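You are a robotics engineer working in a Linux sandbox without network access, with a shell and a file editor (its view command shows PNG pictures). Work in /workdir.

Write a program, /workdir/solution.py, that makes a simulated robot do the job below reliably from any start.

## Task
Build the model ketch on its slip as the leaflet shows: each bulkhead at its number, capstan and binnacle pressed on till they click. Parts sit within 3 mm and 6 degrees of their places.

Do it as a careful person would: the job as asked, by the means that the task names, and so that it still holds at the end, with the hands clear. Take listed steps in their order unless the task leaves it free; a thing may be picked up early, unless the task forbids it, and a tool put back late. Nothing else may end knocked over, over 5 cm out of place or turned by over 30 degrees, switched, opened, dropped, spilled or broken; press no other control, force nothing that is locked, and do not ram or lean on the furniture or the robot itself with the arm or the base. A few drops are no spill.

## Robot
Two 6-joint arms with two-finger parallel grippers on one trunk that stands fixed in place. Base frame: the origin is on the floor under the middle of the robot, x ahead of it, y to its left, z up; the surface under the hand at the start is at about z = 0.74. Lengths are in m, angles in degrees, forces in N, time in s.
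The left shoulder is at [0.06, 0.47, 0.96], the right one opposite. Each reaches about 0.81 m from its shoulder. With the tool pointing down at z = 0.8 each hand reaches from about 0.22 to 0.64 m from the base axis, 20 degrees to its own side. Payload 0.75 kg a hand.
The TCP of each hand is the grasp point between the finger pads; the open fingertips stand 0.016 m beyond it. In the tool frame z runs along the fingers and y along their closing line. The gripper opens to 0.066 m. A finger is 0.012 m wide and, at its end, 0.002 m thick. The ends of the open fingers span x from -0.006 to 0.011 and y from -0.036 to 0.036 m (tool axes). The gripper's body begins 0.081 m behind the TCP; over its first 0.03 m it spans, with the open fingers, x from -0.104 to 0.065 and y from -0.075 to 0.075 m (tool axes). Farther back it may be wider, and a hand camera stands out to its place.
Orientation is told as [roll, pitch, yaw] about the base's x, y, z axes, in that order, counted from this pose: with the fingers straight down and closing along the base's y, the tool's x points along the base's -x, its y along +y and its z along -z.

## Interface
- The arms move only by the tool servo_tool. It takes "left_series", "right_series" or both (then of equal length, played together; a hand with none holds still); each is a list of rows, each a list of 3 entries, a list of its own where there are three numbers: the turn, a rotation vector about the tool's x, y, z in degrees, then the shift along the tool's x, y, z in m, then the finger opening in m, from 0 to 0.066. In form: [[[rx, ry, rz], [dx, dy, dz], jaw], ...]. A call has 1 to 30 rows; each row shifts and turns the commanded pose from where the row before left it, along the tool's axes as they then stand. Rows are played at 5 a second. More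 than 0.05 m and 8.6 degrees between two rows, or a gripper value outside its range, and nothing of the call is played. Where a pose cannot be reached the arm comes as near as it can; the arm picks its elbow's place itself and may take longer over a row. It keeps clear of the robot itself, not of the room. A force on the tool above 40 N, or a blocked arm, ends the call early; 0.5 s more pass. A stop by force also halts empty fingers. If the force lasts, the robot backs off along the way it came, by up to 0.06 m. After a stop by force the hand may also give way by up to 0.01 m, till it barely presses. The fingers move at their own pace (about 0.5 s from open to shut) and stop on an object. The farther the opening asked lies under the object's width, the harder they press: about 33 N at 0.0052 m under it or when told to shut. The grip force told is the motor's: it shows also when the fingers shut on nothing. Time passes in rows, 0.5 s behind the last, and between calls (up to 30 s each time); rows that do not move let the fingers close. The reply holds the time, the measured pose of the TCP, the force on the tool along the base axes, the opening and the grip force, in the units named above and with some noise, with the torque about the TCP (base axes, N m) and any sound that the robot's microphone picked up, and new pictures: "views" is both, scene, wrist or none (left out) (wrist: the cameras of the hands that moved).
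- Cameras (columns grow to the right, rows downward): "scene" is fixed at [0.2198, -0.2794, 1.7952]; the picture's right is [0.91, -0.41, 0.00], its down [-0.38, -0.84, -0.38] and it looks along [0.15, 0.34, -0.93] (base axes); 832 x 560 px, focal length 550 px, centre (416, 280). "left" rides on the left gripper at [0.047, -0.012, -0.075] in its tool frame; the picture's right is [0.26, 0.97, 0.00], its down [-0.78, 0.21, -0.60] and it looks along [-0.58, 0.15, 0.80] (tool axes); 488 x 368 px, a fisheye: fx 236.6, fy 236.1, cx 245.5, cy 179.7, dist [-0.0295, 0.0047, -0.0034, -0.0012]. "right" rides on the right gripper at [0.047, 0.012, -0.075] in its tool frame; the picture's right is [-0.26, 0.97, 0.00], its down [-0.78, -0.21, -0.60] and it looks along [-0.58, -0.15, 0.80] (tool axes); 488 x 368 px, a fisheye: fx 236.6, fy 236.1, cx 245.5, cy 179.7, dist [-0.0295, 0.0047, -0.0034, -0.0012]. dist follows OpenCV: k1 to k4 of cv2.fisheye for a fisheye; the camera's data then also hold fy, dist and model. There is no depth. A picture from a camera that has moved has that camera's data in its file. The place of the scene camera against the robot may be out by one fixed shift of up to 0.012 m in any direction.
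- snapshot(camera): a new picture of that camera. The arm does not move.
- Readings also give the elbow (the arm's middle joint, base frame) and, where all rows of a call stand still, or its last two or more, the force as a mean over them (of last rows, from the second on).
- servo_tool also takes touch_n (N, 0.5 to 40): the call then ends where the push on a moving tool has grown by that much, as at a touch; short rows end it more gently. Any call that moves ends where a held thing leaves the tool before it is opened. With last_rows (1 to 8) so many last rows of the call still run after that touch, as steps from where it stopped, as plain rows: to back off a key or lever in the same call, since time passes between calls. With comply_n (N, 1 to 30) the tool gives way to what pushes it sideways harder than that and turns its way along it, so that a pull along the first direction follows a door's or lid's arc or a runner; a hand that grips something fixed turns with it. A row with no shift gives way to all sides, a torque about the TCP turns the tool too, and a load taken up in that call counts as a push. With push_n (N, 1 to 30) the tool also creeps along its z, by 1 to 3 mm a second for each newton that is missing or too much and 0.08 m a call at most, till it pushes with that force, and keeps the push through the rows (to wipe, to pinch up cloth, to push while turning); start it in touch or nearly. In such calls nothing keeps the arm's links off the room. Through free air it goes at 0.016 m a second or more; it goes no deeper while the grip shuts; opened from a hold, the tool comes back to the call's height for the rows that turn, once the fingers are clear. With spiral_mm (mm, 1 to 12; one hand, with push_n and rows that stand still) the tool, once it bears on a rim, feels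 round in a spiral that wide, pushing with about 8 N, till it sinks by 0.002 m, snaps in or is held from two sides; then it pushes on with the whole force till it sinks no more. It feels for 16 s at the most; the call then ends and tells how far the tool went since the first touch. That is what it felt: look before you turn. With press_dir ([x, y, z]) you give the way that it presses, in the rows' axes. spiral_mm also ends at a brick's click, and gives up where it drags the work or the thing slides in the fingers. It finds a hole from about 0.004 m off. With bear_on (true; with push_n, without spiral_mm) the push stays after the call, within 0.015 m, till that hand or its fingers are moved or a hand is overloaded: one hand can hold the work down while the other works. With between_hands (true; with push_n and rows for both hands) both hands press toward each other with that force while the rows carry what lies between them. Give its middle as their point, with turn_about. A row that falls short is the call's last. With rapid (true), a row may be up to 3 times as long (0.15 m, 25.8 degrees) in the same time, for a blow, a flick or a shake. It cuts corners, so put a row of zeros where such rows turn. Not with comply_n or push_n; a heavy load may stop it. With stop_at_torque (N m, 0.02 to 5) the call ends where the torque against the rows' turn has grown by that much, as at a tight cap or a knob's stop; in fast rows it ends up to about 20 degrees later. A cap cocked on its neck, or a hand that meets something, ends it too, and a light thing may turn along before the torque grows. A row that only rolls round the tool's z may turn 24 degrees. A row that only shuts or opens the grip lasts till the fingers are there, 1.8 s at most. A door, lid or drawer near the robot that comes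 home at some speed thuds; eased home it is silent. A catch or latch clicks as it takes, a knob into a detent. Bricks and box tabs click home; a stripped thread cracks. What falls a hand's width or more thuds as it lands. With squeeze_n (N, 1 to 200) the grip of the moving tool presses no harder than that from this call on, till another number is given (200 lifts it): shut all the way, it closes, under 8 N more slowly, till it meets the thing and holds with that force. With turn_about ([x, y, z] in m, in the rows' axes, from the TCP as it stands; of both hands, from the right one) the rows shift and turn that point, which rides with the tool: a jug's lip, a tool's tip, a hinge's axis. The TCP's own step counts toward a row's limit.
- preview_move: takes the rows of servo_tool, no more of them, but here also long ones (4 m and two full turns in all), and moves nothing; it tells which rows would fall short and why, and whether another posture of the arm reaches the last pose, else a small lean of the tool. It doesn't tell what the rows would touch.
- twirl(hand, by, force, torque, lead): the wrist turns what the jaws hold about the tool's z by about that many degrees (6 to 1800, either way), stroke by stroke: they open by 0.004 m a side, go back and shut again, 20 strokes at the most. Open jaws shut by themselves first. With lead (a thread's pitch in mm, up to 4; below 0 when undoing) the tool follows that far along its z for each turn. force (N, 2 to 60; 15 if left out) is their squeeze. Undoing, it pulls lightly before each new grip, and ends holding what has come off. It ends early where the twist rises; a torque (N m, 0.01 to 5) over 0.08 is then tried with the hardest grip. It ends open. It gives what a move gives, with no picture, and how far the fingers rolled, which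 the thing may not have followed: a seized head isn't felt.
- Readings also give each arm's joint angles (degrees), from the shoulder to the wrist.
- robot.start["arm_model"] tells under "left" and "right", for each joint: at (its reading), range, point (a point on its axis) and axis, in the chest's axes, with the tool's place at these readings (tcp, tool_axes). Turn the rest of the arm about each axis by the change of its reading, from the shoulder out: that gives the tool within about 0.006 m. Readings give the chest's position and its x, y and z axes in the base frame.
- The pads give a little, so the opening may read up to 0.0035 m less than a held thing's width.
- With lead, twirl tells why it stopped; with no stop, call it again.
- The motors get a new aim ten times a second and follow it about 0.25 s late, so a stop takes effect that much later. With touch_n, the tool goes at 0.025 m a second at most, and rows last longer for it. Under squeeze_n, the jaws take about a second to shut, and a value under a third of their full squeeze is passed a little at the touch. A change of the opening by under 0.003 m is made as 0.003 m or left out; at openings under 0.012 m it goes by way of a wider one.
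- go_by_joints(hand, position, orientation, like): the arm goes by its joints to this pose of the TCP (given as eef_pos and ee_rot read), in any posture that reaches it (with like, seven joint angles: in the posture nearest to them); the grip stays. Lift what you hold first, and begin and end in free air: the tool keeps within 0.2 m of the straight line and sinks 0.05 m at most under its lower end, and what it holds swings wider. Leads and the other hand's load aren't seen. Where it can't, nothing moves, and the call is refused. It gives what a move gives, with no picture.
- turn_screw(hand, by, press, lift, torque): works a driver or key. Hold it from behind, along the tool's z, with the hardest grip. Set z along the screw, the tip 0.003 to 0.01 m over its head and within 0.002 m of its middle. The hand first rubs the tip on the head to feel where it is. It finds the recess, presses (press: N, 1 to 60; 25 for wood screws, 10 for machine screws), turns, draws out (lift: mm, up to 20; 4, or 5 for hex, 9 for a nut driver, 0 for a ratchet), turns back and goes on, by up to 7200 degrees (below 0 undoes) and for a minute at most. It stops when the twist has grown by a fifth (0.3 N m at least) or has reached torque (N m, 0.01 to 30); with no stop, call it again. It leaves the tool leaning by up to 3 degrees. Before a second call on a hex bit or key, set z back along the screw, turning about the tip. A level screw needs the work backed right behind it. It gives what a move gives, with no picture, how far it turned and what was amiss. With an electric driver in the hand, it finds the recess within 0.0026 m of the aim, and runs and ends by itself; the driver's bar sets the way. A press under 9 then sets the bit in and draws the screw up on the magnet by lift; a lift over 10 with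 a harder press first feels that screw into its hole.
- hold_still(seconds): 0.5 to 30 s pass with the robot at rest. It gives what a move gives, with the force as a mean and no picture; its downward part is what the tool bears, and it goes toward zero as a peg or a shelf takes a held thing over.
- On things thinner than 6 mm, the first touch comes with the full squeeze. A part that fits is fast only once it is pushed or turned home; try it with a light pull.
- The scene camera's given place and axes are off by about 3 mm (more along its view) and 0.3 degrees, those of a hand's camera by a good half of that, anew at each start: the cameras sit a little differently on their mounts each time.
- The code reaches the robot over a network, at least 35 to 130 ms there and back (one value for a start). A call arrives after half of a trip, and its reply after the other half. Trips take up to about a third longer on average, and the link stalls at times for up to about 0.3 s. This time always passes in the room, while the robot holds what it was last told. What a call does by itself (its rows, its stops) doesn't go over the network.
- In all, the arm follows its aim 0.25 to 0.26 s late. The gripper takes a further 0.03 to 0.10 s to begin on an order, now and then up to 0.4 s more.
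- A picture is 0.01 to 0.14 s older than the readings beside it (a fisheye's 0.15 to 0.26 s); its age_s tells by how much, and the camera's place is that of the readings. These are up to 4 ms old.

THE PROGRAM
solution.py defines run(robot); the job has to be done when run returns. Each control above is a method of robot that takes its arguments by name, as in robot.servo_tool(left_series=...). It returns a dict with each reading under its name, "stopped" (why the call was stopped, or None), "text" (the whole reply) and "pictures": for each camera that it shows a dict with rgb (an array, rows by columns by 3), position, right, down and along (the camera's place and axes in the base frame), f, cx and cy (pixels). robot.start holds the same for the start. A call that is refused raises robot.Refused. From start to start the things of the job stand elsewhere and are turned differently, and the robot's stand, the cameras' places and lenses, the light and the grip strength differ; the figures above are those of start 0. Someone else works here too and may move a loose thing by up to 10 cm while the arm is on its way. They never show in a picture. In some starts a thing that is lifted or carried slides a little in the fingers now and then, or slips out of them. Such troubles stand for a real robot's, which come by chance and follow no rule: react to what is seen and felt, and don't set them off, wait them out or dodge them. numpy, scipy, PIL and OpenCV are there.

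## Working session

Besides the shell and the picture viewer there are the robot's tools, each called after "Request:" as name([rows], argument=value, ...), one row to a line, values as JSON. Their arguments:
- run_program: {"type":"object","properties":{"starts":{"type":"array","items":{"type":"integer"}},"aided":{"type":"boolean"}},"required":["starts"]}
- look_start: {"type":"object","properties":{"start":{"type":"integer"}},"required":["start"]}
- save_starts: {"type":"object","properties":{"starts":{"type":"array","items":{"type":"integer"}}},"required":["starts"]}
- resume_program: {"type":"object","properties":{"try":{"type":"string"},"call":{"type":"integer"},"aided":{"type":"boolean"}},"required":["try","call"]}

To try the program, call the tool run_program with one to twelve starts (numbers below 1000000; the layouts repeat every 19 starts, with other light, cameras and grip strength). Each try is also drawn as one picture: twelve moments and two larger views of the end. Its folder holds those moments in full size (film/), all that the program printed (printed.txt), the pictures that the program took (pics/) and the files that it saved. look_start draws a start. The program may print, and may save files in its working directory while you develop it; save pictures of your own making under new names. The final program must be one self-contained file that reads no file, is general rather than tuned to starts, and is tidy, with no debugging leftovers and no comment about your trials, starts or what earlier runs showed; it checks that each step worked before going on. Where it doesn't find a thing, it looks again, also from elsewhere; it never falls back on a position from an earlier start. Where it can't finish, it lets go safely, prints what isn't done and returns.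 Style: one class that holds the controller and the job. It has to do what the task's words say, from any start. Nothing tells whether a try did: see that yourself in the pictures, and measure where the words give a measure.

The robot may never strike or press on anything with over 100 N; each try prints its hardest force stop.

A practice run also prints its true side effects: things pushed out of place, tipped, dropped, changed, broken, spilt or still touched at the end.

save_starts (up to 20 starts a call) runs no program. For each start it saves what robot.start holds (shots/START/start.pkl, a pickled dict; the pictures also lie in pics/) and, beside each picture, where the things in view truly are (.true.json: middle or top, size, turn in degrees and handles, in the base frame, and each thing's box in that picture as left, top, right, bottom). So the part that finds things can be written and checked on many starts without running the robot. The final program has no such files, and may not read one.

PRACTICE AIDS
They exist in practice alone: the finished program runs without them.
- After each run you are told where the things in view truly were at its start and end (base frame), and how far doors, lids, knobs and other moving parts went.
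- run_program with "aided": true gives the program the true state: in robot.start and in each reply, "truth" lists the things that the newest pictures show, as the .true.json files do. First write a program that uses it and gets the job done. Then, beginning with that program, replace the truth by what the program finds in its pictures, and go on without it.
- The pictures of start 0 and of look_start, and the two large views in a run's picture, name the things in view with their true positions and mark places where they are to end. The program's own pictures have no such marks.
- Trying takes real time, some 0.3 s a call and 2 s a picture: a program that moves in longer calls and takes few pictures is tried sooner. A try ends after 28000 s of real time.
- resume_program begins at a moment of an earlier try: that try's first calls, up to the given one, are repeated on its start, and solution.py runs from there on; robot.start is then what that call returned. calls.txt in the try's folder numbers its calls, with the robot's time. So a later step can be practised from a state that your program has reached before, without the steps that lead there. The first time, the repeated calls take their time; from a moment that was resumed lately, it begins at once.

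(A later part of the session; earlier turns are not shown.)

```bash
cd /workdir; cat src/job.py
```

```text
    # ------------------------------------------------------------ taking and releasing

    def take(self, arm, thing, turned, k, skew=np.eye(4)):
        """Grip a thing that stands still. One that is gripped askew is only good for putting down in a better place."""
        thing.local = thing.local @ thing.turns[turned]
        grip, width = thing.grasps.poses[0, k], thing.grasps.widths[k]
        thing.picks += 1
        thing.grasps.costs[k] += 0.3
        goal, obstacles = self.place(thing) @ grip @ skew, self.obstacles()
        wide = clearance(hand_bodies(shifted(goal, Z * 0.05), WIDEST), obstacles, 0.01) >= 0.01
        self.travel(arm, shifted(goal, Z * 0.05), WIDEST if wide else self.opening(goal, width, obstacles)[0])
        self.confirm(arm, thing)
        goal, askew = self.place(thing) @ grip @ skew, skew[1, 1] < 0.98
        arm.jaw, _ = self.opening(goal, width, self.obstacles())
        self.glide(arm, shifted(goal, Z * 0.04), shifted(goal, Z * 0.016), pace=0.008)
        if not self.lower(arm, arm, goal, 0, 7 * MM, 4 * MM, 0.7) and self.height(arm, goal) > 2.5 * MM:
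            thing.lost = self.root(thing).lost = True
            raise RuntimeError(f'the fingers landed on something by the {thing.name}')
        self.ease(arm)
        self.centre(arm, arm, goal, -2 * MM, 1.5 * MM, 3)
        self.grip(arm, thing, grip, width, 0.012 * askew)
        thing.snags = SNAGS * askew

    def grip(self, arm, thing, grip, width, doubt=0):
        """Shut the fingers on a thing, at first only to just under its width, so that a miss does not shoot it away."""
        thing.touched, thing.grip = True, grip
        for opening in width - doubt - 7.5 * MM, 0.0:
            self.set_jaw(arm, opening if opening > 0.012 else 0.0)
            if not -4.5 * MM - doubt < arm.width - width < 2.5 * MM + doubt:
                thing.lost = self.root(thing).lost = not self.holder(thing)
                self.set_jaw(arm, arm.width + 8 * MM if arm.width > 2 * MM else 0.0)
                raise RuntimeError(f'the fingers missed the {thing.name}')

    def confirm(self, arm, thing):
        """Look whether a thing is still where it was."""
        root, view = self.root(thing), self.snap(arm.camera)
        board_gone = root.host is not None and self.observe(view, self.board)['board'] is False
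        for shift, angle in ((1.5 * MM, 0.7 * DEG), (8 * MM, 5 * DEG)):
            self.loosen(root, (shift, shift, 0), (0, 0, angle))
            self.loosen(thing, 0.15 * shift, 0.15 * angle)
            if self.shows(view, thing) is not False:
                return
        (thing if root is thing or self.shows(view, root) else root).lost = True
        self.board.lost |= board_gone
        raise RuntimeError(f'the {thing.name} is not where it was')

    def pinch(self, arm, part):
        """Hang a part on the hand that grips it. The fingers square and centre it; along them it lies as it may."""
        slide = inverse(self.place(arm) @ PADS) @ self.place(part) @ part.grip @ PADS
        slide = pose(slide[:3, 3] * (1, 0, 1), turn(Y * difference(slide, np.eye(4))[4]))
        self.put(part, arm, PADS @ slide @ inverse(part.grip @ PADS), *IN_HAND)
        arm.held = part

    def lift(self, arm, part):
        self.pinch(arm, part)
        here, part.pressed, part.clicked = self.place(arm), 0, False
        self.glide(arm, *[shifted(here, Z * height) for height in (0.004, 0.01, 0.018, 0.028, 0.07)], pace=0.014)

    def let_go(self, arm, parent):
        self.ease(arm)
        part, arm.held = arm.held, None
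        self.hang(part, parent, 2 * MM, 3 * DEG)
        self.withdraw(arm)

    def withdraw(self, arm, rises=(0.5, 0, 1)):
        """Open the fingers and draw them back the freest way."""
        here, obstacles = self.place(arm), self.obstacles() + self.bodies(self.other(arm))
        if arm.jaw == 0 and arm.width > 2 * MM:
            self.set_jaw(arm, self.opening(here, arm.width + 2 * MM, obstacles)[0])
        ways = [unit(Z * share - here[:3, 2] * (1 - share)) for share in rises]
        way = max(ways, key=lambda way: sum(clearance(hand_bodies(shifted(here, way * s), arm.width), obstacles, 0.012)
                                            for s in (0.008, 0.016, 0.03, 0.05)))
        self.glide(arm, *[shifted(here, way * s) for s in (0.006, 0.016, 0.05)], pace=0.014)

    def put_down(self, arm, part, goal):
        self.travel(arm, shifted(self.tool_for(arm, part, goal), Z * 0.04))
        self.glide(arm, shifted(self.tool_for(arm, part, goal), Z * 0.012))
        self.lower(arm, part, goal, -8 * MM, 6 * MM)
        self.let_go(arm, None)
        part.lost = True

    def hand_over(self, giver, part, hold, turned, k):
        """Hold a part out and take it with the other hand."""
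        taker, grip, width = self.other(giver), part.grasps.poses[turned, k], part.grasps.widths[k]
        part.grasps.costs[k] += 0.3
        self.travel(giver, self.tool_for(giver, part, hold))
        self.travel(taker, self.place(part) @ grip @ pose(-Z * 0.11), WIDEST)
        self.see_held(giver, part, [self.snap(giver.camera), self.snap(taker.camera)])
        if np.linalg.norm(difference(self.place(part), hold) * (1, 1, 1, 0.1, 0.1, 0.1)) > 0.025:
            raise RuntimeError(f'the {part.name} has shifted in the hand')
        self.glide(taker, self.place(part) @ grip @ pose(-Z * 0.06))
        self.measure(self.snap(taker.camera), part)
        taker.jaw = min(width + 0.014, WIDEST)
        self.reach_in(taker, self.place(part) @ grip, 6)
        self.grip(taker, part, grip, width)
        self.pinch(taker, part)
        self.loosen(part, MM, 2 * DEG, PADS[:3, 3])
        giver.held = None
        self.withdraw(giver, (0,))

    def drag(self, base, goal):
        """Take a base near its middle and slide it over the bench."""
        plan = self.plan_drag(base, goal)
        if plan is None:
            raise LookupError(f'no way to slide the {base.name}')
        self.take(plan[0], base, *plan[1:])
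        self.slide(plan[0], base, goal)

    def tow(self, arm, grip, path):
        """Take the slip by an end and slide it over the bench."""
        self.travel(arm, self.place(self.slip) @ grip @ pose(-Z * 0.06), WIDEST)
        self.confirm(arm, self.slip)
        arm.jaw = 0.022
        self.reach_in(arm, self.place(self.slip) @ grip, 4)
        self.grip(arm, self.slip, grip, 6 * MM)
        self.slide(arm, self.slip, *path)

    def slide(self, arm, base, *path):
        """Slide a gripped base through these poses, release it and measure where it has got to."""
        grip = inverse(self.place(base)) @ self.place(arm)
        try:
            self.glide(arm, *[T @ grip for T in path], pace=0.008)
        finally:
            moved = self.place(arm) @ inverse(grip)
            self.put(base, None, flat_pose(*moved[:2, 3], TABLE, yaw_of(moved)), (6 * MM, 6 * MM, 0.4 * MM),
                     (0.1 * DEG, 0.1 * DEG, 4 * DEG), self.place(arm)[:3, 3])
        self.withdraw(arm)
        self.set_jaw(arm, WIDEST)
        self.confirm(arm, base)

    # ------------------------------------------------------------ fitting a part

    def watch(self, arm, part, tool):
        """Have the other hand's camera look at a held part and at its seat, from another side than the last time."""
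        point = self.seat(part)[:3, 3] + Z * (part.entry + 0.015)
        helper, things = self.other(arm), [self.things[part.host], part]
        avoid = hand_bodies(shifted(tool, Z * part.entry / 2), WIDEST)
        for sights, ranges in ((part.sights, (0.13, 0.18, 0.25)), ((), (0.13, 0.18, 0.25, 0.32, 0.4))):
            q = self.viewpoint(helper, point, things, sights, ranges, avoid, tool[:3, 1])
            if q is not None:
                self.travel(helper, q, WIDEST)
                part.sights = [self.sight(helper.camera, point)]
                return

    def see_hull(self, *cameras):
        """Take pictures and measure the hull in them; the slip may have been pushed."""
        views = [self.snap(camera) for camera in cameras]
        hull = [self.slip] + [self.deck] * (self.deck.parent is self.slip)
        for shift, angle in ((MM, 0.5 * DEG), (8 * MM, 4 * DEG)):
            self.loosen(self.slip, (shift, shift, 0), (0, 0, angle))
            if any([any(self.observe(view, *hull).values()) for view in views]):
                return views
        self.slip.lost = True
        raise RuntimeError('the slip is not where it was')

    def see_held(self, arm, part, views):
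        """Measure a held part, which may have slid or swung in the fingers."""
        self.loosen(part, (1.2 * MM, 0.2 * MM, 1.2 * MM), (0.3 * DEG, 2 * DEG, 0.3 * DEG), PADS[:3, 3])
        fits, others = [self.measure(view, part) for view in views], self.shapes(part)
        tracked = any(fit.good for fit in fits) and all(fit.share > 0.7 * part.least or fit.count < 20 for fit in fits)
        tool = self.place(arm)
        kept = fit_shape(views, part.shape, self.place(part), play_of(MM, DEG), others, (3, 2), spacing=2.5)
        slid = any_slide(views, part, tool, part.local, others)
        if tracked and slid.merit < kept.merit + 0.12:
            return
        shows = slid.share > 0.9 * part.least
        self.put(part, arm, inverse(tool) @ slid.pose if shows else part.local, *IN_HAND)
        if not shows or not any([self.measure(view, part).good for view in views]):
            raise RuntimeError(f'the {part.name} does not show in the hand')

    def fit(self, arm, part, turned):
        """Put a held part into its seat and release it."""
        tool = self.tool_for(arm, part, self.seat(part) @ turned)
        self.travel(arm, shifted(tool, Z * (part.entry + 0.036)))
        self.watch(arm, part, tool)
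        for attempt in range(5):
            self.see_held(arm, part, self.see_hull(self.other(arm).camera, arm.camera))
            goal = shifted(self.seat(part) @ turned, aim_off(part.tries))
            error = difference(self.place(part), goal)
            over = np.linalg.norm(error[:2]) < (0.9 + 0.4 * attempt) * MM and error[2] < part.entry + 7 * MM
            if over and np.linalg.norm(error[3:]) < 1.5 * DEG:
                if self.feel_in(arm, part, goal):
                    break
                part.tries += 1
                self.glide(arm, shifted(self.place(arm), Z * (part.entry + 0.012 - self.height(part, goal))))
            elif self.plan_fit(arm, part, turned[None]) is None:
                return
            elif attempt < 4:
                self.close_in(arm, part, goal, part.entry + 3.5 * MM)
        else:
            raise RuntimeError(f'the {part.name} did not go in')
        self.lower(arm, part, goal, 6 * MM, 10 * MM, 8 * MM, 0)
        self.push_home(arm, part)

    def feel_in(self, arm, part, goal):
        """Lower a part until its seat has caught it; where it lands on a rim, rub it round lightly."""
        self.lower(arm, part, goal, part.entry + 1.5 * MM, 5.5 * MM)
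        self.centre(arm, part, goal, part.entry, 0.6 * MM, 5)
        self.lower(arm, part, goal, part.caught + 0.012, 5.5 * MM, 5 * MM)
        for radius in (2.5 * MM, 4 * MM, None):
            sunk = self.lower(arm, part, goal, part.caught, 5.5 * MM, 2.5 * MM)
            over = np.linalg.norm(difference(self.place(part), goal)[:2]) < 3.3 * MM
            if sunk or not (over and radius):
                return sunk and over
            self.play(arm, [shifted(arm.aim, (x, y, 0)) for x, y in circle(0, 0, radius, 8)] + [arm.aim])

    def bear_down(self, arm, part, force):
        """Push straight down on a part, harder and harder up to about that force or until it clicks; then stop pushing.
        Tells whether the hand was borne all along."""
        aim, tool = arm.aim, self.place(arm)
        for _ in range(force // 3):
            if part.clicked or self.reply[arm.name + '_wrist_force'][2] > 34 or self.height(arm, tool) < -6 * MM:
                break
            self.press(arm, tool, 3)
        sunk = self.height(arm, tool)
        self.play(arm, [shifted(aim, Z * sunk)], rest=0, stride=8 * MM)
        return sunk > -6 * MM

    def push_home(self, arm, part):
        """Push a held part lightly into its seat and release it."""
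        with suppress(RuntimeError):
            self.lower(arm, part, self.seat(part), -6 * MM, 6 * MM, 4 * MM, 0)
            self.bear_down(arm, part, 3)
        self.let_go(arm, self.things[part.host])
        self.check_seat(part, self.other(arm).camera, arm.camera)

    def press_on(self, part):
        """Press a part that stands in its seat with the shut fingertips, which cannot slide along it as a grip does."""
        arm, tip = self.plan_press(part)
        self.travel(arm, shifted(self.place(part) @ tip, Z * 0.05), WIDEST)
        self.confirm(arm, part)
        arm.jaw, goal = 0.0, self.place(part) @ tip
        self.glide(arm, shifted(goal, Z * 0.04), shifted(goal, Z * 0.016), pace=0.008)
        self.lower(arm, arm, goal, 3 * MM, 7 * MM, 4 * MM, 0.7)
        if not self.lower(arm, arm, goal, -0.008 - part.caught, 7 * MM, 4 * MM, 0):
            part.pressed += int(self.bear_down(arm, part, 45 if part.clicks else 12))
        self.ease(arm)
        self.withdraw(arm)
        self.set_jaw(arm, WIDEST)
        self.check_seat(part, arm.camera)

    def check_seat(self, part, *cameras):
        """Measure a released part; it may have sunk home or stayed as it was."""
        host, released, views = self.things[part.host], part.local, self.see_hull(*cameras)
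        rise = max(released[2, 3] - part.seat[2, 3], 0) / 2
        home = shifted(part.seat @ self.nearest_turn(part), Z * rise)
        for local, shift, angle in ((home, (0.6 * MM, 0.6 * MM, rise + 1.5 * MM), DEG), (released, 5 * MM, 8 * DEG)):
            self.put(part, host, local, shift, angle)
            if any([self.measure(view, part).good for view in views]):
                return
        part.lost = True

    def nearest_turn(self, part):
        axes = (inverse(self.seat(part)) @ self.place(part))[:3, :3]
        return max(part.turns, key=lambda turned: np.sum(turned[:3, :3] * axes))

    def misfit(self, part):
        """The step from a part's seat to the part; a round part's spin does not count."""
        step = difference(self.place(part), self.seat(part) @ self.nearest_turn(part))
        return step * (1, 1, 1, 1, 1, len(part.turns) <= 2)

    def caught(self, part):
        step = self.misfit(part)
        return np.linalg.norm(step[:2]) < 2.5 * MM and step[2] < part.caught and np.linalg.norm(step[3:]) < 6 * DEG

    def seated(self, part):
        if part.lost or self.holder(part):
            return False
        step = self.misfit(part)
        home = part.clicked or not part.clicks or part.pressed > 1
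        return home and np.linalg.norm(step[:3] * (1, 1, 0.85)) < 2.2 * MM and np.linalg.norm(step[3:]) < 4 * DEG

    def holder(self, part):
        return next((arm for arm in self.arms.values() if arm.held is part), None)

    # ------------------------------------------------------------ the job

    def make_room(self, part):
        """Draw the rack or the slip within reach for a part and those that follow it; tells whether one was moved."""
        ahead = self.parts[next(k for k, other in enumerate(self.parts) if other is part):]
        base, stand = self.rack, None
        if part.parent is base and not np.isfinite(self.best_turns(self.pick_options(part))).any():
            stand = self.plan_stand(base, [self.pick_needs(other) for other in ahead if other.parent is base])
        if stand is None and self.deck.parent is not self.slip:
            group = [other for other in ahead if (other.store == 'rack') == (part.store == 'rack') and not other.lost]
            base, stand = self.slip, self.plan_stand(self.slip, [self.seat_needs(other) for other in group])
        if stand is not None:
            self.drag(base, stand)
        return stand is not None

    def size_up(self, part):
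        """Measure a part that is hard to take, and what lies around it, anew."""
        for other in self.neighbours(part):
            if other.lost:
                with suppress(LookupError):
                    self.find(other)
        self.loosen(self.board, (2 * MM, 2 * MM, 0), (0, 0, 0.7 * DEG))
        self.loosen(part, 1.5 * MM, 3 * DEG)
        if not self.verify(part):
            raise RuntimeError(f'the {part.name} is not where it was')

    def seize(self, part):
        """Pick a part up, if possible in a way that lets it be fitted; or first pick up what is in the way."""
        if len(part.turns) > 2 and abs(self.place(part)[2, 2]) < 0.95:
            axes = self.place(part)
            part.local = part.local @ flat_pose(0, 0, 0, np.arctan2(axes[2, 1], axes[2, 0]))
        plan, cost = self.plan_carry(part)
        for _ in range(3):
            if self.caught(part) or (cost < 3 and part.name not in ('bulkhead 1', 'deck')) or not self.make_room(part):
                break
            plan, cost = self.plan_carry(part)
        if cost > 6 and not self.caught(part):
            self.size_up(part)
            pick, pick_cost = self.plan_pick(part)
            plan = pick if pick_cost + 3 < cost else plan
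            if min(cost, pick_cost) > 6:
                part, plan = self.plan_clearing(part) or (part, plan)
        if plan is None:
            part.lost = True
            raise LookupError(f'no way to take the {part.name}')
        self.take(plan[0], part, *plan[1:])
        self.lift(plan[0], part)

    def set_aside(self, arm):
        """Put down what a hand holds."""
        part = arm.held
        goal, _ = self.plan_relay(arm, part, inverse(part.local), arm.width, self.onward_costs(part))
        if goal is None:
            raise LookupError(f'no place to put down the {part.name}')
        self.put_down(arm, part, goal)

    def advance(self, part):
        """Do the next thing that brings a part to its seat."""
        lost, arm = [thing for thing in (self.slip, self.rack, self.board, part) if thing.lost], self.holder(part)
        busy = [hand for hand in self.arms.values() if hand.held and hand is not arm]
        if lost:
            self.find(lost[0])
        elif busy:
            self.set_aside(busy[0])
        elif self.caught(part) and arm:
            self.push_home(arm, part)
        elif self.caught(part) and part.pressed <= part.clicks:
            self.press_on(part)
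        elif arm is None:
            self.seize(part)
        elif part.snags >= SNAGS:
            self.set_aside(arm)
        elif (turned := self.plan_fit(arm, part, part.turns)) is not None:
            self.fit(arm, part, turned)
        elif detour := self.plan_detour(arm, part, inverse(part.local), arm.width):
            detour[0](*detour[1:])
        else:
            self.set_aside(arm)

    def recover(self):
        """After a step that failed: note what was dropped, and bring empty hands clear."""
        for arm in self.arms.values():
            if arm.held and arm.width < 2 * MM:
                self.put(arm.held, None, pose((*self.middle(arm.held)[:2], TABLE)), 0.05, 30 * DEG)
                arm.held.lost, arm.held = True, None
            arm.synced = False
            self.ease(arm)
            obstacles = self.obstacles() + self.bodies(self.other(arm))
            if not arm.held and clearance(self.bodies(arm), obstacles, 0.015) < 0.015:
                self.withdraw(arm)

    def persist(self, thing, done, step, patience=30):
        """Repeat a step with a thing until it is done, whatever goes wrong on the way; tells whether it is."""
        while patience > 0 and (self.troubled or not done(thing)):
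            try:
                if self.troubled:
                    self.recover()
                else:
                    patience -= 1
                    step(thing)
                self.troubled = False
            except self.troubles as trouble:
                print(f'{thing.name}: {trouble}')
                patience -= 12 if isinstance(trouble, LookupError) else 1
                thing.snags, self.troubled = thing.snags + 1, True
        return done(thing)

    def mount(self, part):
        self.task = part
        return self.persist(part, self.seated, self.advance)

    def review(self, parts):
        """Look whether mounted parts are still in their seats."""
        view = None
        for part in (part for part in parts if not self.riders(part)):
            self.loosen(part, 0.7 * MM, 0.7 * DEG)
            with suppress(*self.troubles):
                if not (view and self.shows(view, part)):
                    view = None
                    view = self.look(self.middle(part), [part], ranges=(0.2, 0.26))
                    if not self.shows(view, part):
                        view = None
                        self.verify(part)

    def assemble(self, parts):
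        """Mount parts in their order, until a review finds them all in their seats; tells whether they are."""
        for _ in range(3):
            if not all(self.mount(part) for part in parts):
                return False
            self.review(parts)
            if all(map(self.seated, parts)):
                return True
        return False

    def at_home(self, base):
        return not base.lost and astray(self.place(base), base.home) < 0.03

    def bring_home(self, base):
        """Do the next thing that brings a base back to where it stood; a slip with its deck on can only be towed."""
        if base.lost:
            self.find(base)
        elif self.deck.parent is not base:
            step = difference(base.home, self.place(base))
            goals = (nudged(self.place(base), step * share) for share in (1, 0.9, 0.8, 0.6, 0.4))
            self.drag(base, next((goal for goal in goals if self.plan_drag(base, goal)), base.home))
        elif plan := self.plan_tow(base.home):
            self.tow(*plan)
        else:
            raise LookupError('no way to tow it back')

    def build(self):
        """Do the job, put the bases back and clear the hands; tells what is not done."""
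        arms, bases = self.arms.values(), [self.rack, self.slip]
        if not self.persist(self.bench, lambda _: all(arm.calibrated for arm in arms), lambda _: self.survey(), 14):
            return ['nothing is built']
        if self.assemble(self.parts[:7]):
            self.persist(self.rack, self.at_home, self.bring_home, 13)
            self.assemble(self.parts[7:])
        for arm in arms:
            if arm.held:
                self.persist(arm.held, lambda part: not self.holder(part), lambda part: self.set_aside(self.holder(part)), 4)
        for base in bases + [self.rack]:
            self.persist(base, self.at_home, self.bring_home, 13)
        for arm in arms:
            self.persist(self.bench, lambda _: self.resting(arm), lambda _: self.rest(arm), 4)
        return ([f'the {part.name} is not in its place' for part in self.parts if not self.seated(part)]
                + [f'the {part.name} was not heard to click' for part in self.parts if part.clicks and not part.clicked]
                + [f'the {base.name} is not back where it stood' for base in bases if not self.at_home(base)])
```

```bash
cd /workdir; cat src/move.py; diff -r src bak/final1/src
```

```text
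    # ------------------------------------------------------------ moving
    # The joints have friction, so each trails the motors' aim by a lead that depends on the way it last moved.

    def other(self, arm):
        return self.arms['left' if arm.name == 'right' else 'right']

    def play(self, arm, aims, rest=1, stride=0.045, **options):
        """Lead the motors' aim through these poses, then let the arm come to rest."""
        rows, jaw = [], float(np.clip(arm.jaw, 0, WIDEST))
        for aim in aims:
            step = difference(aim, arm.aim)
            count = int(max(np.linalg.norm(step[:3]) / stride, np.linalg.norm(step[3:]) / (8 * DEG))) + 1
            for _ in range(count):
                shift, angle = (step / count).reshape(2, 3) @ arm.aim[:3, :3]
                rows.append([(angle / DEG).tolist(), shift.tolist(), jaw])
                arm.aim = nudged(arm.aim, step / count)
        rows += [[[0, 0, 0], [0, 0, 0], jaw]] * rest
        for first in range(0, len(rows), 30):
            self.read(self.robot.servo_tool(**{arm.name + '_series': rows[first:first + 30]}, **options))
            if self.reply['stopped'] or 'out of reach' in self.reply['text']:
                for halted in self.arms.values() if self.reply['stopped'] else [arm]:
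                    halted.aim, halted.synced = arm_frames(halted.shoulder, halted.q).tool, False
                raise RuntimeError(f"the {arm.name} arm stopped short: {self.reply['stopped'] or 'out of reach'}")

    def sync(self, arm):
        """Rows are steps from the motors' aim, which a stop resets and a move by joints makes known."""
        if not arm.synced:
            aim = arm_frames(arm.shoulder, arm.q + joint_leads(arm.q)[0] / 2).tool
            angles = Rotation.from_matrix(aim[:3, :3] @ FINGERS_DOWN).as_euler('xyz', degrees=True)
            with suppress(self.robot.Refused):
                self.read(self.robot.go_by_joints(hand=arm.name, position=aim[:3, 3].tolist(), orientation=angles.tolist(),
                                                  like=list(self.reply[arm.name + '_joint angles'])))
                arm.aim, arm.synced = aim, True

    def follow(self, arm, path, **options):
        """Move through true joint angles, with the leads that the joints need."""
        here, lead, aims = self.joints(arm), solve_joints(arm.shoulder, arm.aim) - arm.q, []
        for q in path:
            lead, here = np.clip(lead + 8 * (q - here), *joint_leads(q)), q
            aims.append(arm_frames(arm.shoulder, q - arm.errors.sum(0) + lead).tool)
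        self.play(arm, aims, **options)

    def glide(self, arm, *goals, pace=0.012, **options):
        """Move the tool along straight lines, by pace in each row."""
        here, path = self.place(arm), []
        for goal in goals:
            step = difference(goal, here)
            count = int((np.linalg.norm(step[:3]) + 0.15 * np.linalg.norm(step[3:])) / pace) + 1
            path += [nudged(here, step * k / count) for k in range(1, count + 1)] + [goal]
            here = goal
        self.follow(arm, solve_joints(arm.shoulder, np.array(path)), **options)

    def set_jaw(self, arm, opening, **options):
        if opening != arm.jaw:
            arm.jaw = opening
            self.play(arm, [], rest=2, **options)

    def bodies(self, arm, q=None, opening=None):
        """The hand, the arm and what the hand holds, as (solid, pose)."""
        frames = arm_frames(arm.shoulder, self.joints(arm) if q is None else q)
        held = [(arm.held.solid, frames.tool @ arm.held.local)] if arm.held else []
        links = [(HAND[3], frames.forearm), (UPPER_ARM, frames.upper)]
        return hand_bodies(frames.tool, arm.width if opening is None else opening) + links + held

    def obstacles(self, *but):
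        """The room and the things that no hand holds."""
        held = [arm.held for arm in self.arms.values()]
        room = [(STAND, np.eye(4))] + [(UNSEEN, np.eye(4))] * (not self.board.known)
        return [(thing.solid, self.place(thing)) for thing in self.known(*but, *held)] + room

    @staticmethod
    def raised(arm, q, shift):
        """The posture with the tool shifted, and drawn in as far as it takes to stay within reach."""
        tool = shifted(arm_frames(arm.shoulder, q).tool, shift)
        inward = -np.array([np.cos(q[0]), np.sin(q[0]), 0])
        postures = solve_joints(arm.shoulder, np.array([shifted(tool, inward * k * 0.02) for k in range(8)]))
        return np.clip(postures[np.argmax(joint_room(postures) > 0)], JOINT_LOW, JOINT_HIGH)

    def find_route(self, arm, end, margin=0.022, slack=0.0):
        """Postures to pass on the way to the end, with straight moves of the joints between them. Where the start or
        the end is tighter than the margin, the gap has to grow with the distance from it, beyond a slack."""
        start, obstacles = self.joints(arm), self.obstacles() + self.bodies(self.other(arm))
        opening = arm.width if arm.held else min(arm.width, arm.jaw)
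        tight = [(q, clearance(self.bodies(arm, q, opening), obstacles, margin)) for q in (start, end)]
        tight = [(q, gap) for q, gap in tight if gap < margin]

        def free(q):
            grown = [gap - 2 * MM + 0.2 * max(sweep(arm.shoulder, q, near) - slack, 0) for near, gap in tight]
            need = min([margin] + grown)
            return clearance(self.bodies(arm, q, opening), obstacles, margin, need) >= need

        def ways_out(q):
            back = -arm_frames(arm.shoulder, q).tool[:3, 2]
            shifts = [Z * 0.04, Z * 0.09, Z * 0.16, Z * 0.24, back * 0.07, back * 0.14, back * 0.1 + Z * 0.1]
            shifts += [(x, y, 0.14) for x, y in circle(0, 0, 0.05, 6)] * bool(slack)
            folded = [np.r_[q[0], posture[1:5], q[5]] for posture in (REST, UPRIGHT)]
            return [self.raised(arm, q, shift) for shift in shifts] + folded

        @lru_cache(maxsize=None)
        def length(a, b):
            return sweep(arm.shoulder, stops[a], stops[b])

        @lru_cache(maxsize=None)
        def passable(a, b):
            shares = np.linspace(1, 0, int(length(a, b) / 0.02) + 2, endpoint=False)
            return all(free(stops[a] + share * (stops[b] - stops[a])) for k in (0, 2, 1, 3) for share in shares[k::4])

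        stops = [start, *ways_out(start), *ways_out(end), end]
        last, half = len(stops) - 1, len(stops) // 2
        routes = [sorted({0, a, b, last}) for a in range(half) for b in range(half, last + 1)]
        for route in sorted(routes, key=lambda route: sum(map(length, route, route[1:])) + 0.03 * len(route)):
            if all(map(passable, route, route[1:])):
                return [stops[k] for k in route[1:]]
        return None

    def travel(self, arm, goal, jaw=None):
        """Bring the arm to a posture, or its tool to a pose, keeping clear of everything. If a new opening is given,
        the fingers have the narrower one on the way."""
        self.sync(arm)
        end, other = goal if goal.ndim == 1 else solve_joints(arm.shoulder, goal), self.other(arm)
        jaw = arm.jaw if jaw is None else jaw
        arm.jaw = min(arm.jaw, jaw)
        route = clearance(self.bodies(arm, end), self.bodies(other), 0.03) >= 0.03 and self.find_route(arm, end)
        if not route and not self.resting(other) and goal is not REST:
            self.rest(other)
            route = self.find_route(arm, end)
        route = route or self.find_route(arm, end, 0.02, 0.07) or self.find_route(arm, end, 0.01, 0.2)
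        if not route:
            raise RuntimeError(f'no free way for the {arm.name} arm')
        here, path = self.joints(arm), []
        for q in route:
            count = int(max(sweep(arm.shoulder, here, q) / 0.045, np.linalg.norm(q - here) / (7 * DEG))) + 2
            path += list(np.linspace(here, q, count + 1)[1:]) + [q]
            here = q
        self.follow(arm, path)
        self.set_jaw(arm, jaw)

    def resting(self, arm):
        return np.abs(self.joints(arm) - REST).max() < 8 * DEG

    def rest(self, arm):
        if not self.resting(arm):
            self.travel(arm, REST)

    # ------------------------------------------------------------ fine moves
    # They come in from above and from one side, so that no joint has to turn back through its friction.

    @staticmethod
    def tool_for(arm, node, goal):
        """The pose of the tool that brings the node, which is the arm or rides on it, to the goal."""
        return goal if node is arm else goal @ inverse(node.local)

    def drifts(self, arm):
        """The outward direction, and how far the wrist goes that way for its descent when only the shoulder, or only
        the elbow, bends."""
        q = self.joints(arm)
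        points, outward = arm_frames(arm.shoulder, q).points, np.array([np.cos(q[0]), np.sin(q[0]), 0])
        return outward, *[(points[4] - point)[2] / ((points[4] - point) @ outward) for point in points[1:3]]

    def close_in(self, arm, node, goal, height, angle=0.6 * DEG):
        """Bring the node to the given height over the goal."""
        tool = self.tool_for(arm, node, goal)
        outward, shoulder, elbow = self.drifts(arm)
        slope = -outward * (max((shoulder + elbow) / 2, -0.3) if shoulder > 0.03 else 0.3) - 0.3 * np.cross(Z, outward)
        self.glide(arm, shifted(tool, Z * (height + 0.034) + slope * 0.027), shifted(tool, Z * (height + 0.02) + slope * 0.014))
        for _ in range(3):
            error = difference(tool, self.place(arm))[3:]
            if np.linalg.norm(error) < angle:
                break
            self.play(arm, [nudged(arm.aim, np.r_[0, 0, 0, error])])
        while self.height(node, goal) > height + 0.4 * MM:
            left = self.height(node, goal) - height
            step = min(left, 3.5 * MM if left > 7 * MM else 2.5 * MM)
            self.step_down(arm, node, shifted(goal, slope * max(left - step - 4 * MM, 0)), step)
            if self.lag(arm) > 7 * MM:
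                raise RuntimeError(f'the {arm.name} hand met something on its way down')

    def height(self, node, goal):
        return self.place(node)[2, 3] - goal[2, 3]

    @staticmethod
    def lag(arm):
        """How far the arm is held back from going down; it pushes with about 1 N for each mm."""
        free = arm_frames(arm.shoulder, arm.q + np.r_[0, joint_leads(arm.q)[1][1], -0.4 * DEG, 0, 0, 0]).tool
        return free[2, 3] - arm.aim[2, 3]

    def step_down(self, arm, node, goal, step, gain=0.8):
        """One step down that also steers the node over the goal."""
        miss = gain * (goal[:3, 3] - self.place(node)[:3, 3]) * (1, 1, 0)
        outward, _, elbow = self.drifts(arm)
        miss += outward * max(min(elbow, 0) * step - miss @ outward, 0)
        self.play(arm, [shifted(arm.aim, miss - Z * step)], rest=0, stride=5 * MM)

    def lower(self, arm, node, goal, height, push, step=3 * MM, gain=0.6):
        """Go down to a height over the goal, unless the arm is held back by push; tells whether it got there."""
        while self.height(node, goal) > height + 0.4 * MM:
            if self.lag(arm) > push:
                return False
            self.step_down(arm, node, goal, min(step, self.height(node, goal) - height + 0.4 * MM), gain)
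        return True

    def centre(self, arm, node, goal, height, miss, steps):
        """Steer the node to within miss of the line over the goal, as long as it is higher than height."""
        for _ in range(steps):
            if np.linalg.norm(difference(self.place(node), goal)[:2]) > miss and self.height(node, goal) > height:
                self.step_down(arm, node, goal, 0.2 * MM)

    def reach_in(self, arm, goal, steps):
        """Go the last bit along the fingers, in short steps that each correct the one before."""
        self.glide(arm, goal @ pose(-Z * (steps + 2) * 7 * MM), goal @ pose(-Z * steps * 7 * MM), pace=0.008)
        for left in reversed(range(steps)):
            miss = difference(goal @ pose(-Z * left * 7 * MM), self.place(arm))[:3]
            if np.linalg.norm(miss) > 0.018:
                raise RuntimeError(f'the {arm.name} fingers met something')
            self.play(arm, [shifted(arm.aim, 0.8 * miss)], stride=5 * MM)

    def press(self, arm, tool, force):
        """Add to the push straight down. Each joint is led by as much as it will give; the tool stays over its pose."""
        frames = arm_frames(arm.shoulder, self.joints(arm))
        motions = np.c_[np.cross(frames.axes, frames.tool[:3, 3] - frames.points), frames.axes]
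        miss = difference(tool, frames.tool) * (1, 1, 0, 1, 1, 1)
        give = force * (motions[:, 2] / STIFFNESS) @ motions
        self.play(arm, [nudged(arm.aim, 0.5 * miss - give)], rest=0, stride=8 * MM)

    def ease(self, arm):
        """Stop pushing down."""
        if self.lag(arm) > 3 * MM:
            self.play(arm, [shifted(arm.aim, Z * (self.lag(arm) - 2 * MM))], rest=0, stride=8 * MM)

    # ------------------------------------------------------------ choosing where to look from

    def viewpoint(self, arm, point, things, sights=(), ranges=(0.13, 0.18, 0.25), avoid=(), along=np.zeros(3)):
        """A posture from which the arm's camera sees much of the things at the point; if it can, it looks along the
        given line and far from the earlier sights. None if there is no such posture."""
        lens, mount, other = arm.camera.lens, arm.camera.local, self.other(arm)
        grid = np.meshgrid(np.arange(0, 360, 20) * DEG, np.radians([18, 33, 50, 70]), ranges)
        azimuth, rise, reach = (v.ravel() for v in grid)
        sight = -np.c_[np.cos(azimuth) * np.cos(rise), np.sin(azimuth) * np.cos(rise), np.sin(rise)]
        ahead = unit(Z * 0.17 - mount[:3, 3])
        own = np.array([unit(np.cross(Y, ahead)), np.cross(ahead, unit(np.cross(Y, ahead))), ahead])
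        level = unit(np.cross(Z, sight))
        roll = np.arange(8)[:, None, None] * np.pi / 4
        first = np.cos(roll) * level + np.sin(roll) * np.cross(sight, level)
        tools = np.tile(np.eye(4), (8, len(sight), 1, 1))
        tools[..., :3, :3] = np.stack([first, np.cross(sight, first), np.broadcast_to(sight, first.shape)], -1) @ own
        tools[..., :3, 3] = point - sight * reach[:, None] - tools[..., :3, :3] @ mount[:3, 3]
        q = solve_joints(arm.shoulder, tools)
        cost = 0.15 * np.linalg.norm(q - self.joints(arm), axis=-1) + sum(2.5 * (sight @ s) ** 2 for s in sights)
        cost -= 2 * np.minimum(np.abs(sight @ along), 0.75) + np.minimum(np.sin(rise), 0.7)
        fresh = (sight @ np.reshape(sights, (-1, 3)).T < 0.88).all(1)
        cost = np.where((joint_room(q - arm.errors.sum(0)) > 4 * DEG) & fresh, cost, np.inf)
        obstacles = self.obstacles() + self.bodies(other) + list(avoid)
        options = []
        for k in np.argsort(cost.min(0) + np.log(reach)):
            rolls = (r for r in np.argsort(cost[:, k]) if np.isfinite(cost[r, k]))
            clear = (r for r in rolls if clearance(self.bodies(arm, q[r, k], WIDEST), obstacles, 0.03, 0.03) >= 0.03)
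            r = next(clear, None)
            if r is not None:
                lens.pose = tools[r, k] @ mount
                lens.screens = [(hand_screen(WIDEST, True), tools[r, k]), *self.screens(other)]
                worth = 0.0 if things else -np.log(reach[k])
                for thing in things:
                    place = self.place(thing)
                    edges = edge_points(lens, thing.shape, place, self.shapes(thing), 6)
                    near = np.exp(-(np.linalg.norm(apply(place, edges.points) - point, axis=1) / 0.08) ** 2)
                    worth += np.log(near.sum() + 1)
                options.append((cost[r, k] - worth, r, k))
                if len(options) == 20:
                    break
        return q[min(options)[1:]] if options else None

    def sight(self, camera, point):
        return unit(point - self.place(camera)[:3, 3])

    def middle(self, thing):
        return apply(self.place(thing), thing.solid.centre)diff: bak/final1/src: No such file or directory
```

```bash
cd /workdir; ls bak/final1; for f in src/*.py; do b=bak/final1/$(basename $f); [ -f $b ] && diff $b $f; done; cat dev/c92.py; cat dev/c91.py; cat dev/m13.py; cat dev/m10.py
```

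```text
arm.py
find.py
fit.py
geo.py
job.py
kit.py
main.py
move.py
plan.py
seek.py
solution.py
world.py
91c91,92
<     return join(loft(rings, True), box(-20.8, 20.8, -0.9, 0.9, 15.6, 16))
---
>     holes = [mark(circle(0, x, 2.6), 0, (Y, X, -Z)) for x in (-11, 11)]
>     return join(loft(rings, True), box(-20.8, 20.8, -0.9, 0.9, 15.6, 16), *holes)
249c250,251
<     kit['dinghy'] = kind(dinghy_shape(), boat, 2, 'deck', 18, HATCH_TOP + 1.6, (6.5, 2.5), (-Z, Z))
---
>     kit['dinghy'] = kind(dinghy_shape(), boat, 2, 'deck', 18, HATCH_TOP + 1.6, (6.5, 2.5), (-Z, Z),
>                          twin=pose(Z * 15 * MM, turn(X * np.pi)))
166c166,167
<     poses = scatter(thing, np.array([best.pose] * 8), 0.6 * spread, np.random.default_rng(0))
---
>     starts = [best.pose] * 8 + ([] if thing.twin is None else [best.pose @ thing.twin] * 4)
>     poses = scatter(thing, np.array(starts), 0.6 * spread, np.random.default_rng(0))
from replay import *
K=pickle.load(open('/workdir/v/k408.pkl','rb')); K.loud=False
D=K.things['dinghy']; a=K.arms['right']; b=K.arms['left']
def view(n):
    v=make_view(picture(f'/workdir/runs/054_start408/pics/{n}.json')); arm=K.arms[n.split('_')[1]]; v.camera=arm.camera; v.n=n; v.cam=''
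    K.set_joints(arm,v.told@inverse(K.mounts[arm.name])); return v
v=view('729_right'); K.loosen(D,2*MM,2*DEG); K.measure(v,D); T=shifted(K.place(a),-Z*0.05)
K.put(D,a,inverse(T)@K.place(D),*IN_HAND); a.held=D; a.width=0.046; ims=[]
for r,l in(('740_right','741_left'),('772_right','773_left')):
    vs=[view(r),view(l)]; K.see_held(a,D,vs); print(D.local[:3,3],D.local[:3,2],[K.measure(v,D).share for v in vs])
    ims.append(gridify(rectify(vs[1],K.place(D),(-30,30),(-18,18),0,res=10),(-30,30),(-18,18),10,5))
    ims.append(cv2.resize(overlay(vs[0],[(D.shape,K.place(D))],4,(170,95,320,185)),(600,360)))
grid(ims,2,'/workdir/v/a.png')
from replay import *
K=pickle.load(open('/workdir/v/k408.pkl','rb')); K.loud=False
for n,k in make_kit().items(): vars(K.things[n]).update(k)
views,name,point,others,fit=pickle.load(open('/workdir/v/d408.pkl','rb'))
D=K.things['dinghy']; r=np.random.default_rng(1); out=[]
for k in range(40):
    p=point+r.uniform(-4,4,3)*MM
    f=any_attitude(views,D,D.keys[0],p,others); out.append('%.2f/%.1f'%(f.share,f.pose[2,2]))
print(*out)
f=fit_shape(views,D.shape,fit.pose@D.twin,play_of(3*MM,15*DEG),others,(8,5,3,2,2),spacing=2.5); print('flipped',f.share,[fit_shape([v],D.shape,f.pose,play_of(MM,DEG),others,(3,2),spacing=2.5).share for v in views])
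def run(robot):
    d=Dev(robot)
    try:
        Dev.make_room=lambda s,p: False
        d.persist(d.bench, lambda _: all(arm.calibrated for arm in d.arms.values()), lambda _: d.survey(), 14)
        p=d.things['dinghy']; d.task=p
        def step(p):
            busy=[a for a in d.arms.values() if a.held and a.held is not p]
            if p.lost: d.find(p)
            elif busy: d.set_aside(busy[0])
            else: d.seize(p)
        for k in range(2):
            ok=d.persist(p,lambda p: d.holder(p),step); d.note('HELD',bool(ok),ok and ok.width/MM)
            if not ok: break
            d.snap(ok.camera)
            d.persist(p,lambda p: not d.holder(p),lambda p: d.set_aside(d.holder(p)),4)
    except Exception: d.note(traceback.format_exc())
    d.save(); print('\n'*3000)
class Drop(Dev):
    drop=None
    def follow(s,arm,path,**k):
        if arm.held and s.drop and s.drop[0]==arm.held.name and len(path)>4:
            s.drop[1]-=1
            if s.drop[1]<0:
                cut=max(2,int(len(path)*s.drop[2])); s.drop=None
                super().follow(arm,path[:cut],rest=0)
                s.note('DROP',arm.held.name,brief(s.place(arm.held)))
                arm.jaw=min(arm.width+.012,WIDEST); s.play(arm,[],rest=2); arm.jaw=0.; s.play(arm,[],rest=2)
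                arm.aim,arm.synced=arm_frames(arm.shoulder,arm.q).tool,False
                raise RuntimeError('dropped')
        super().follow(arm,path,**k)
def run(robot):
    d=Drop(robot)
    try:
        rng=np.random.default_rng(int(1e4*abs(robot.start['left_eef_pos'][0]+3*robot.start['right_eef_pos'][1]))+SEED)
        d.survey(); ok=[]
        b=list(rng.permutation(7)[:2]); ps=[d.parts[k] for k in sorted(b)]+d.parts[7:]
        d.parts=ps
        for p in ps:
            d.drop=[p.name,int(rng.random()<.75),rng.uniform(.2,.95)] if rng.random()<(.35 if p is d.deck else .7) else None
            good=d.mount(p); ok.append((p.name,good))
            for a in d.arms.values():
                if a.held: d.persist(a.held,lambda q: not d.holder(q),lambda q: d.set_aside(d.holder(q)),4)
            if p is d.deck and not good: break
        d.note('UNDONE',[n for n,g in ok if not g])
    except Exception: d.note(traceback.format_exc())
    d.save(); print('\n'*3000)
SEED=0
```

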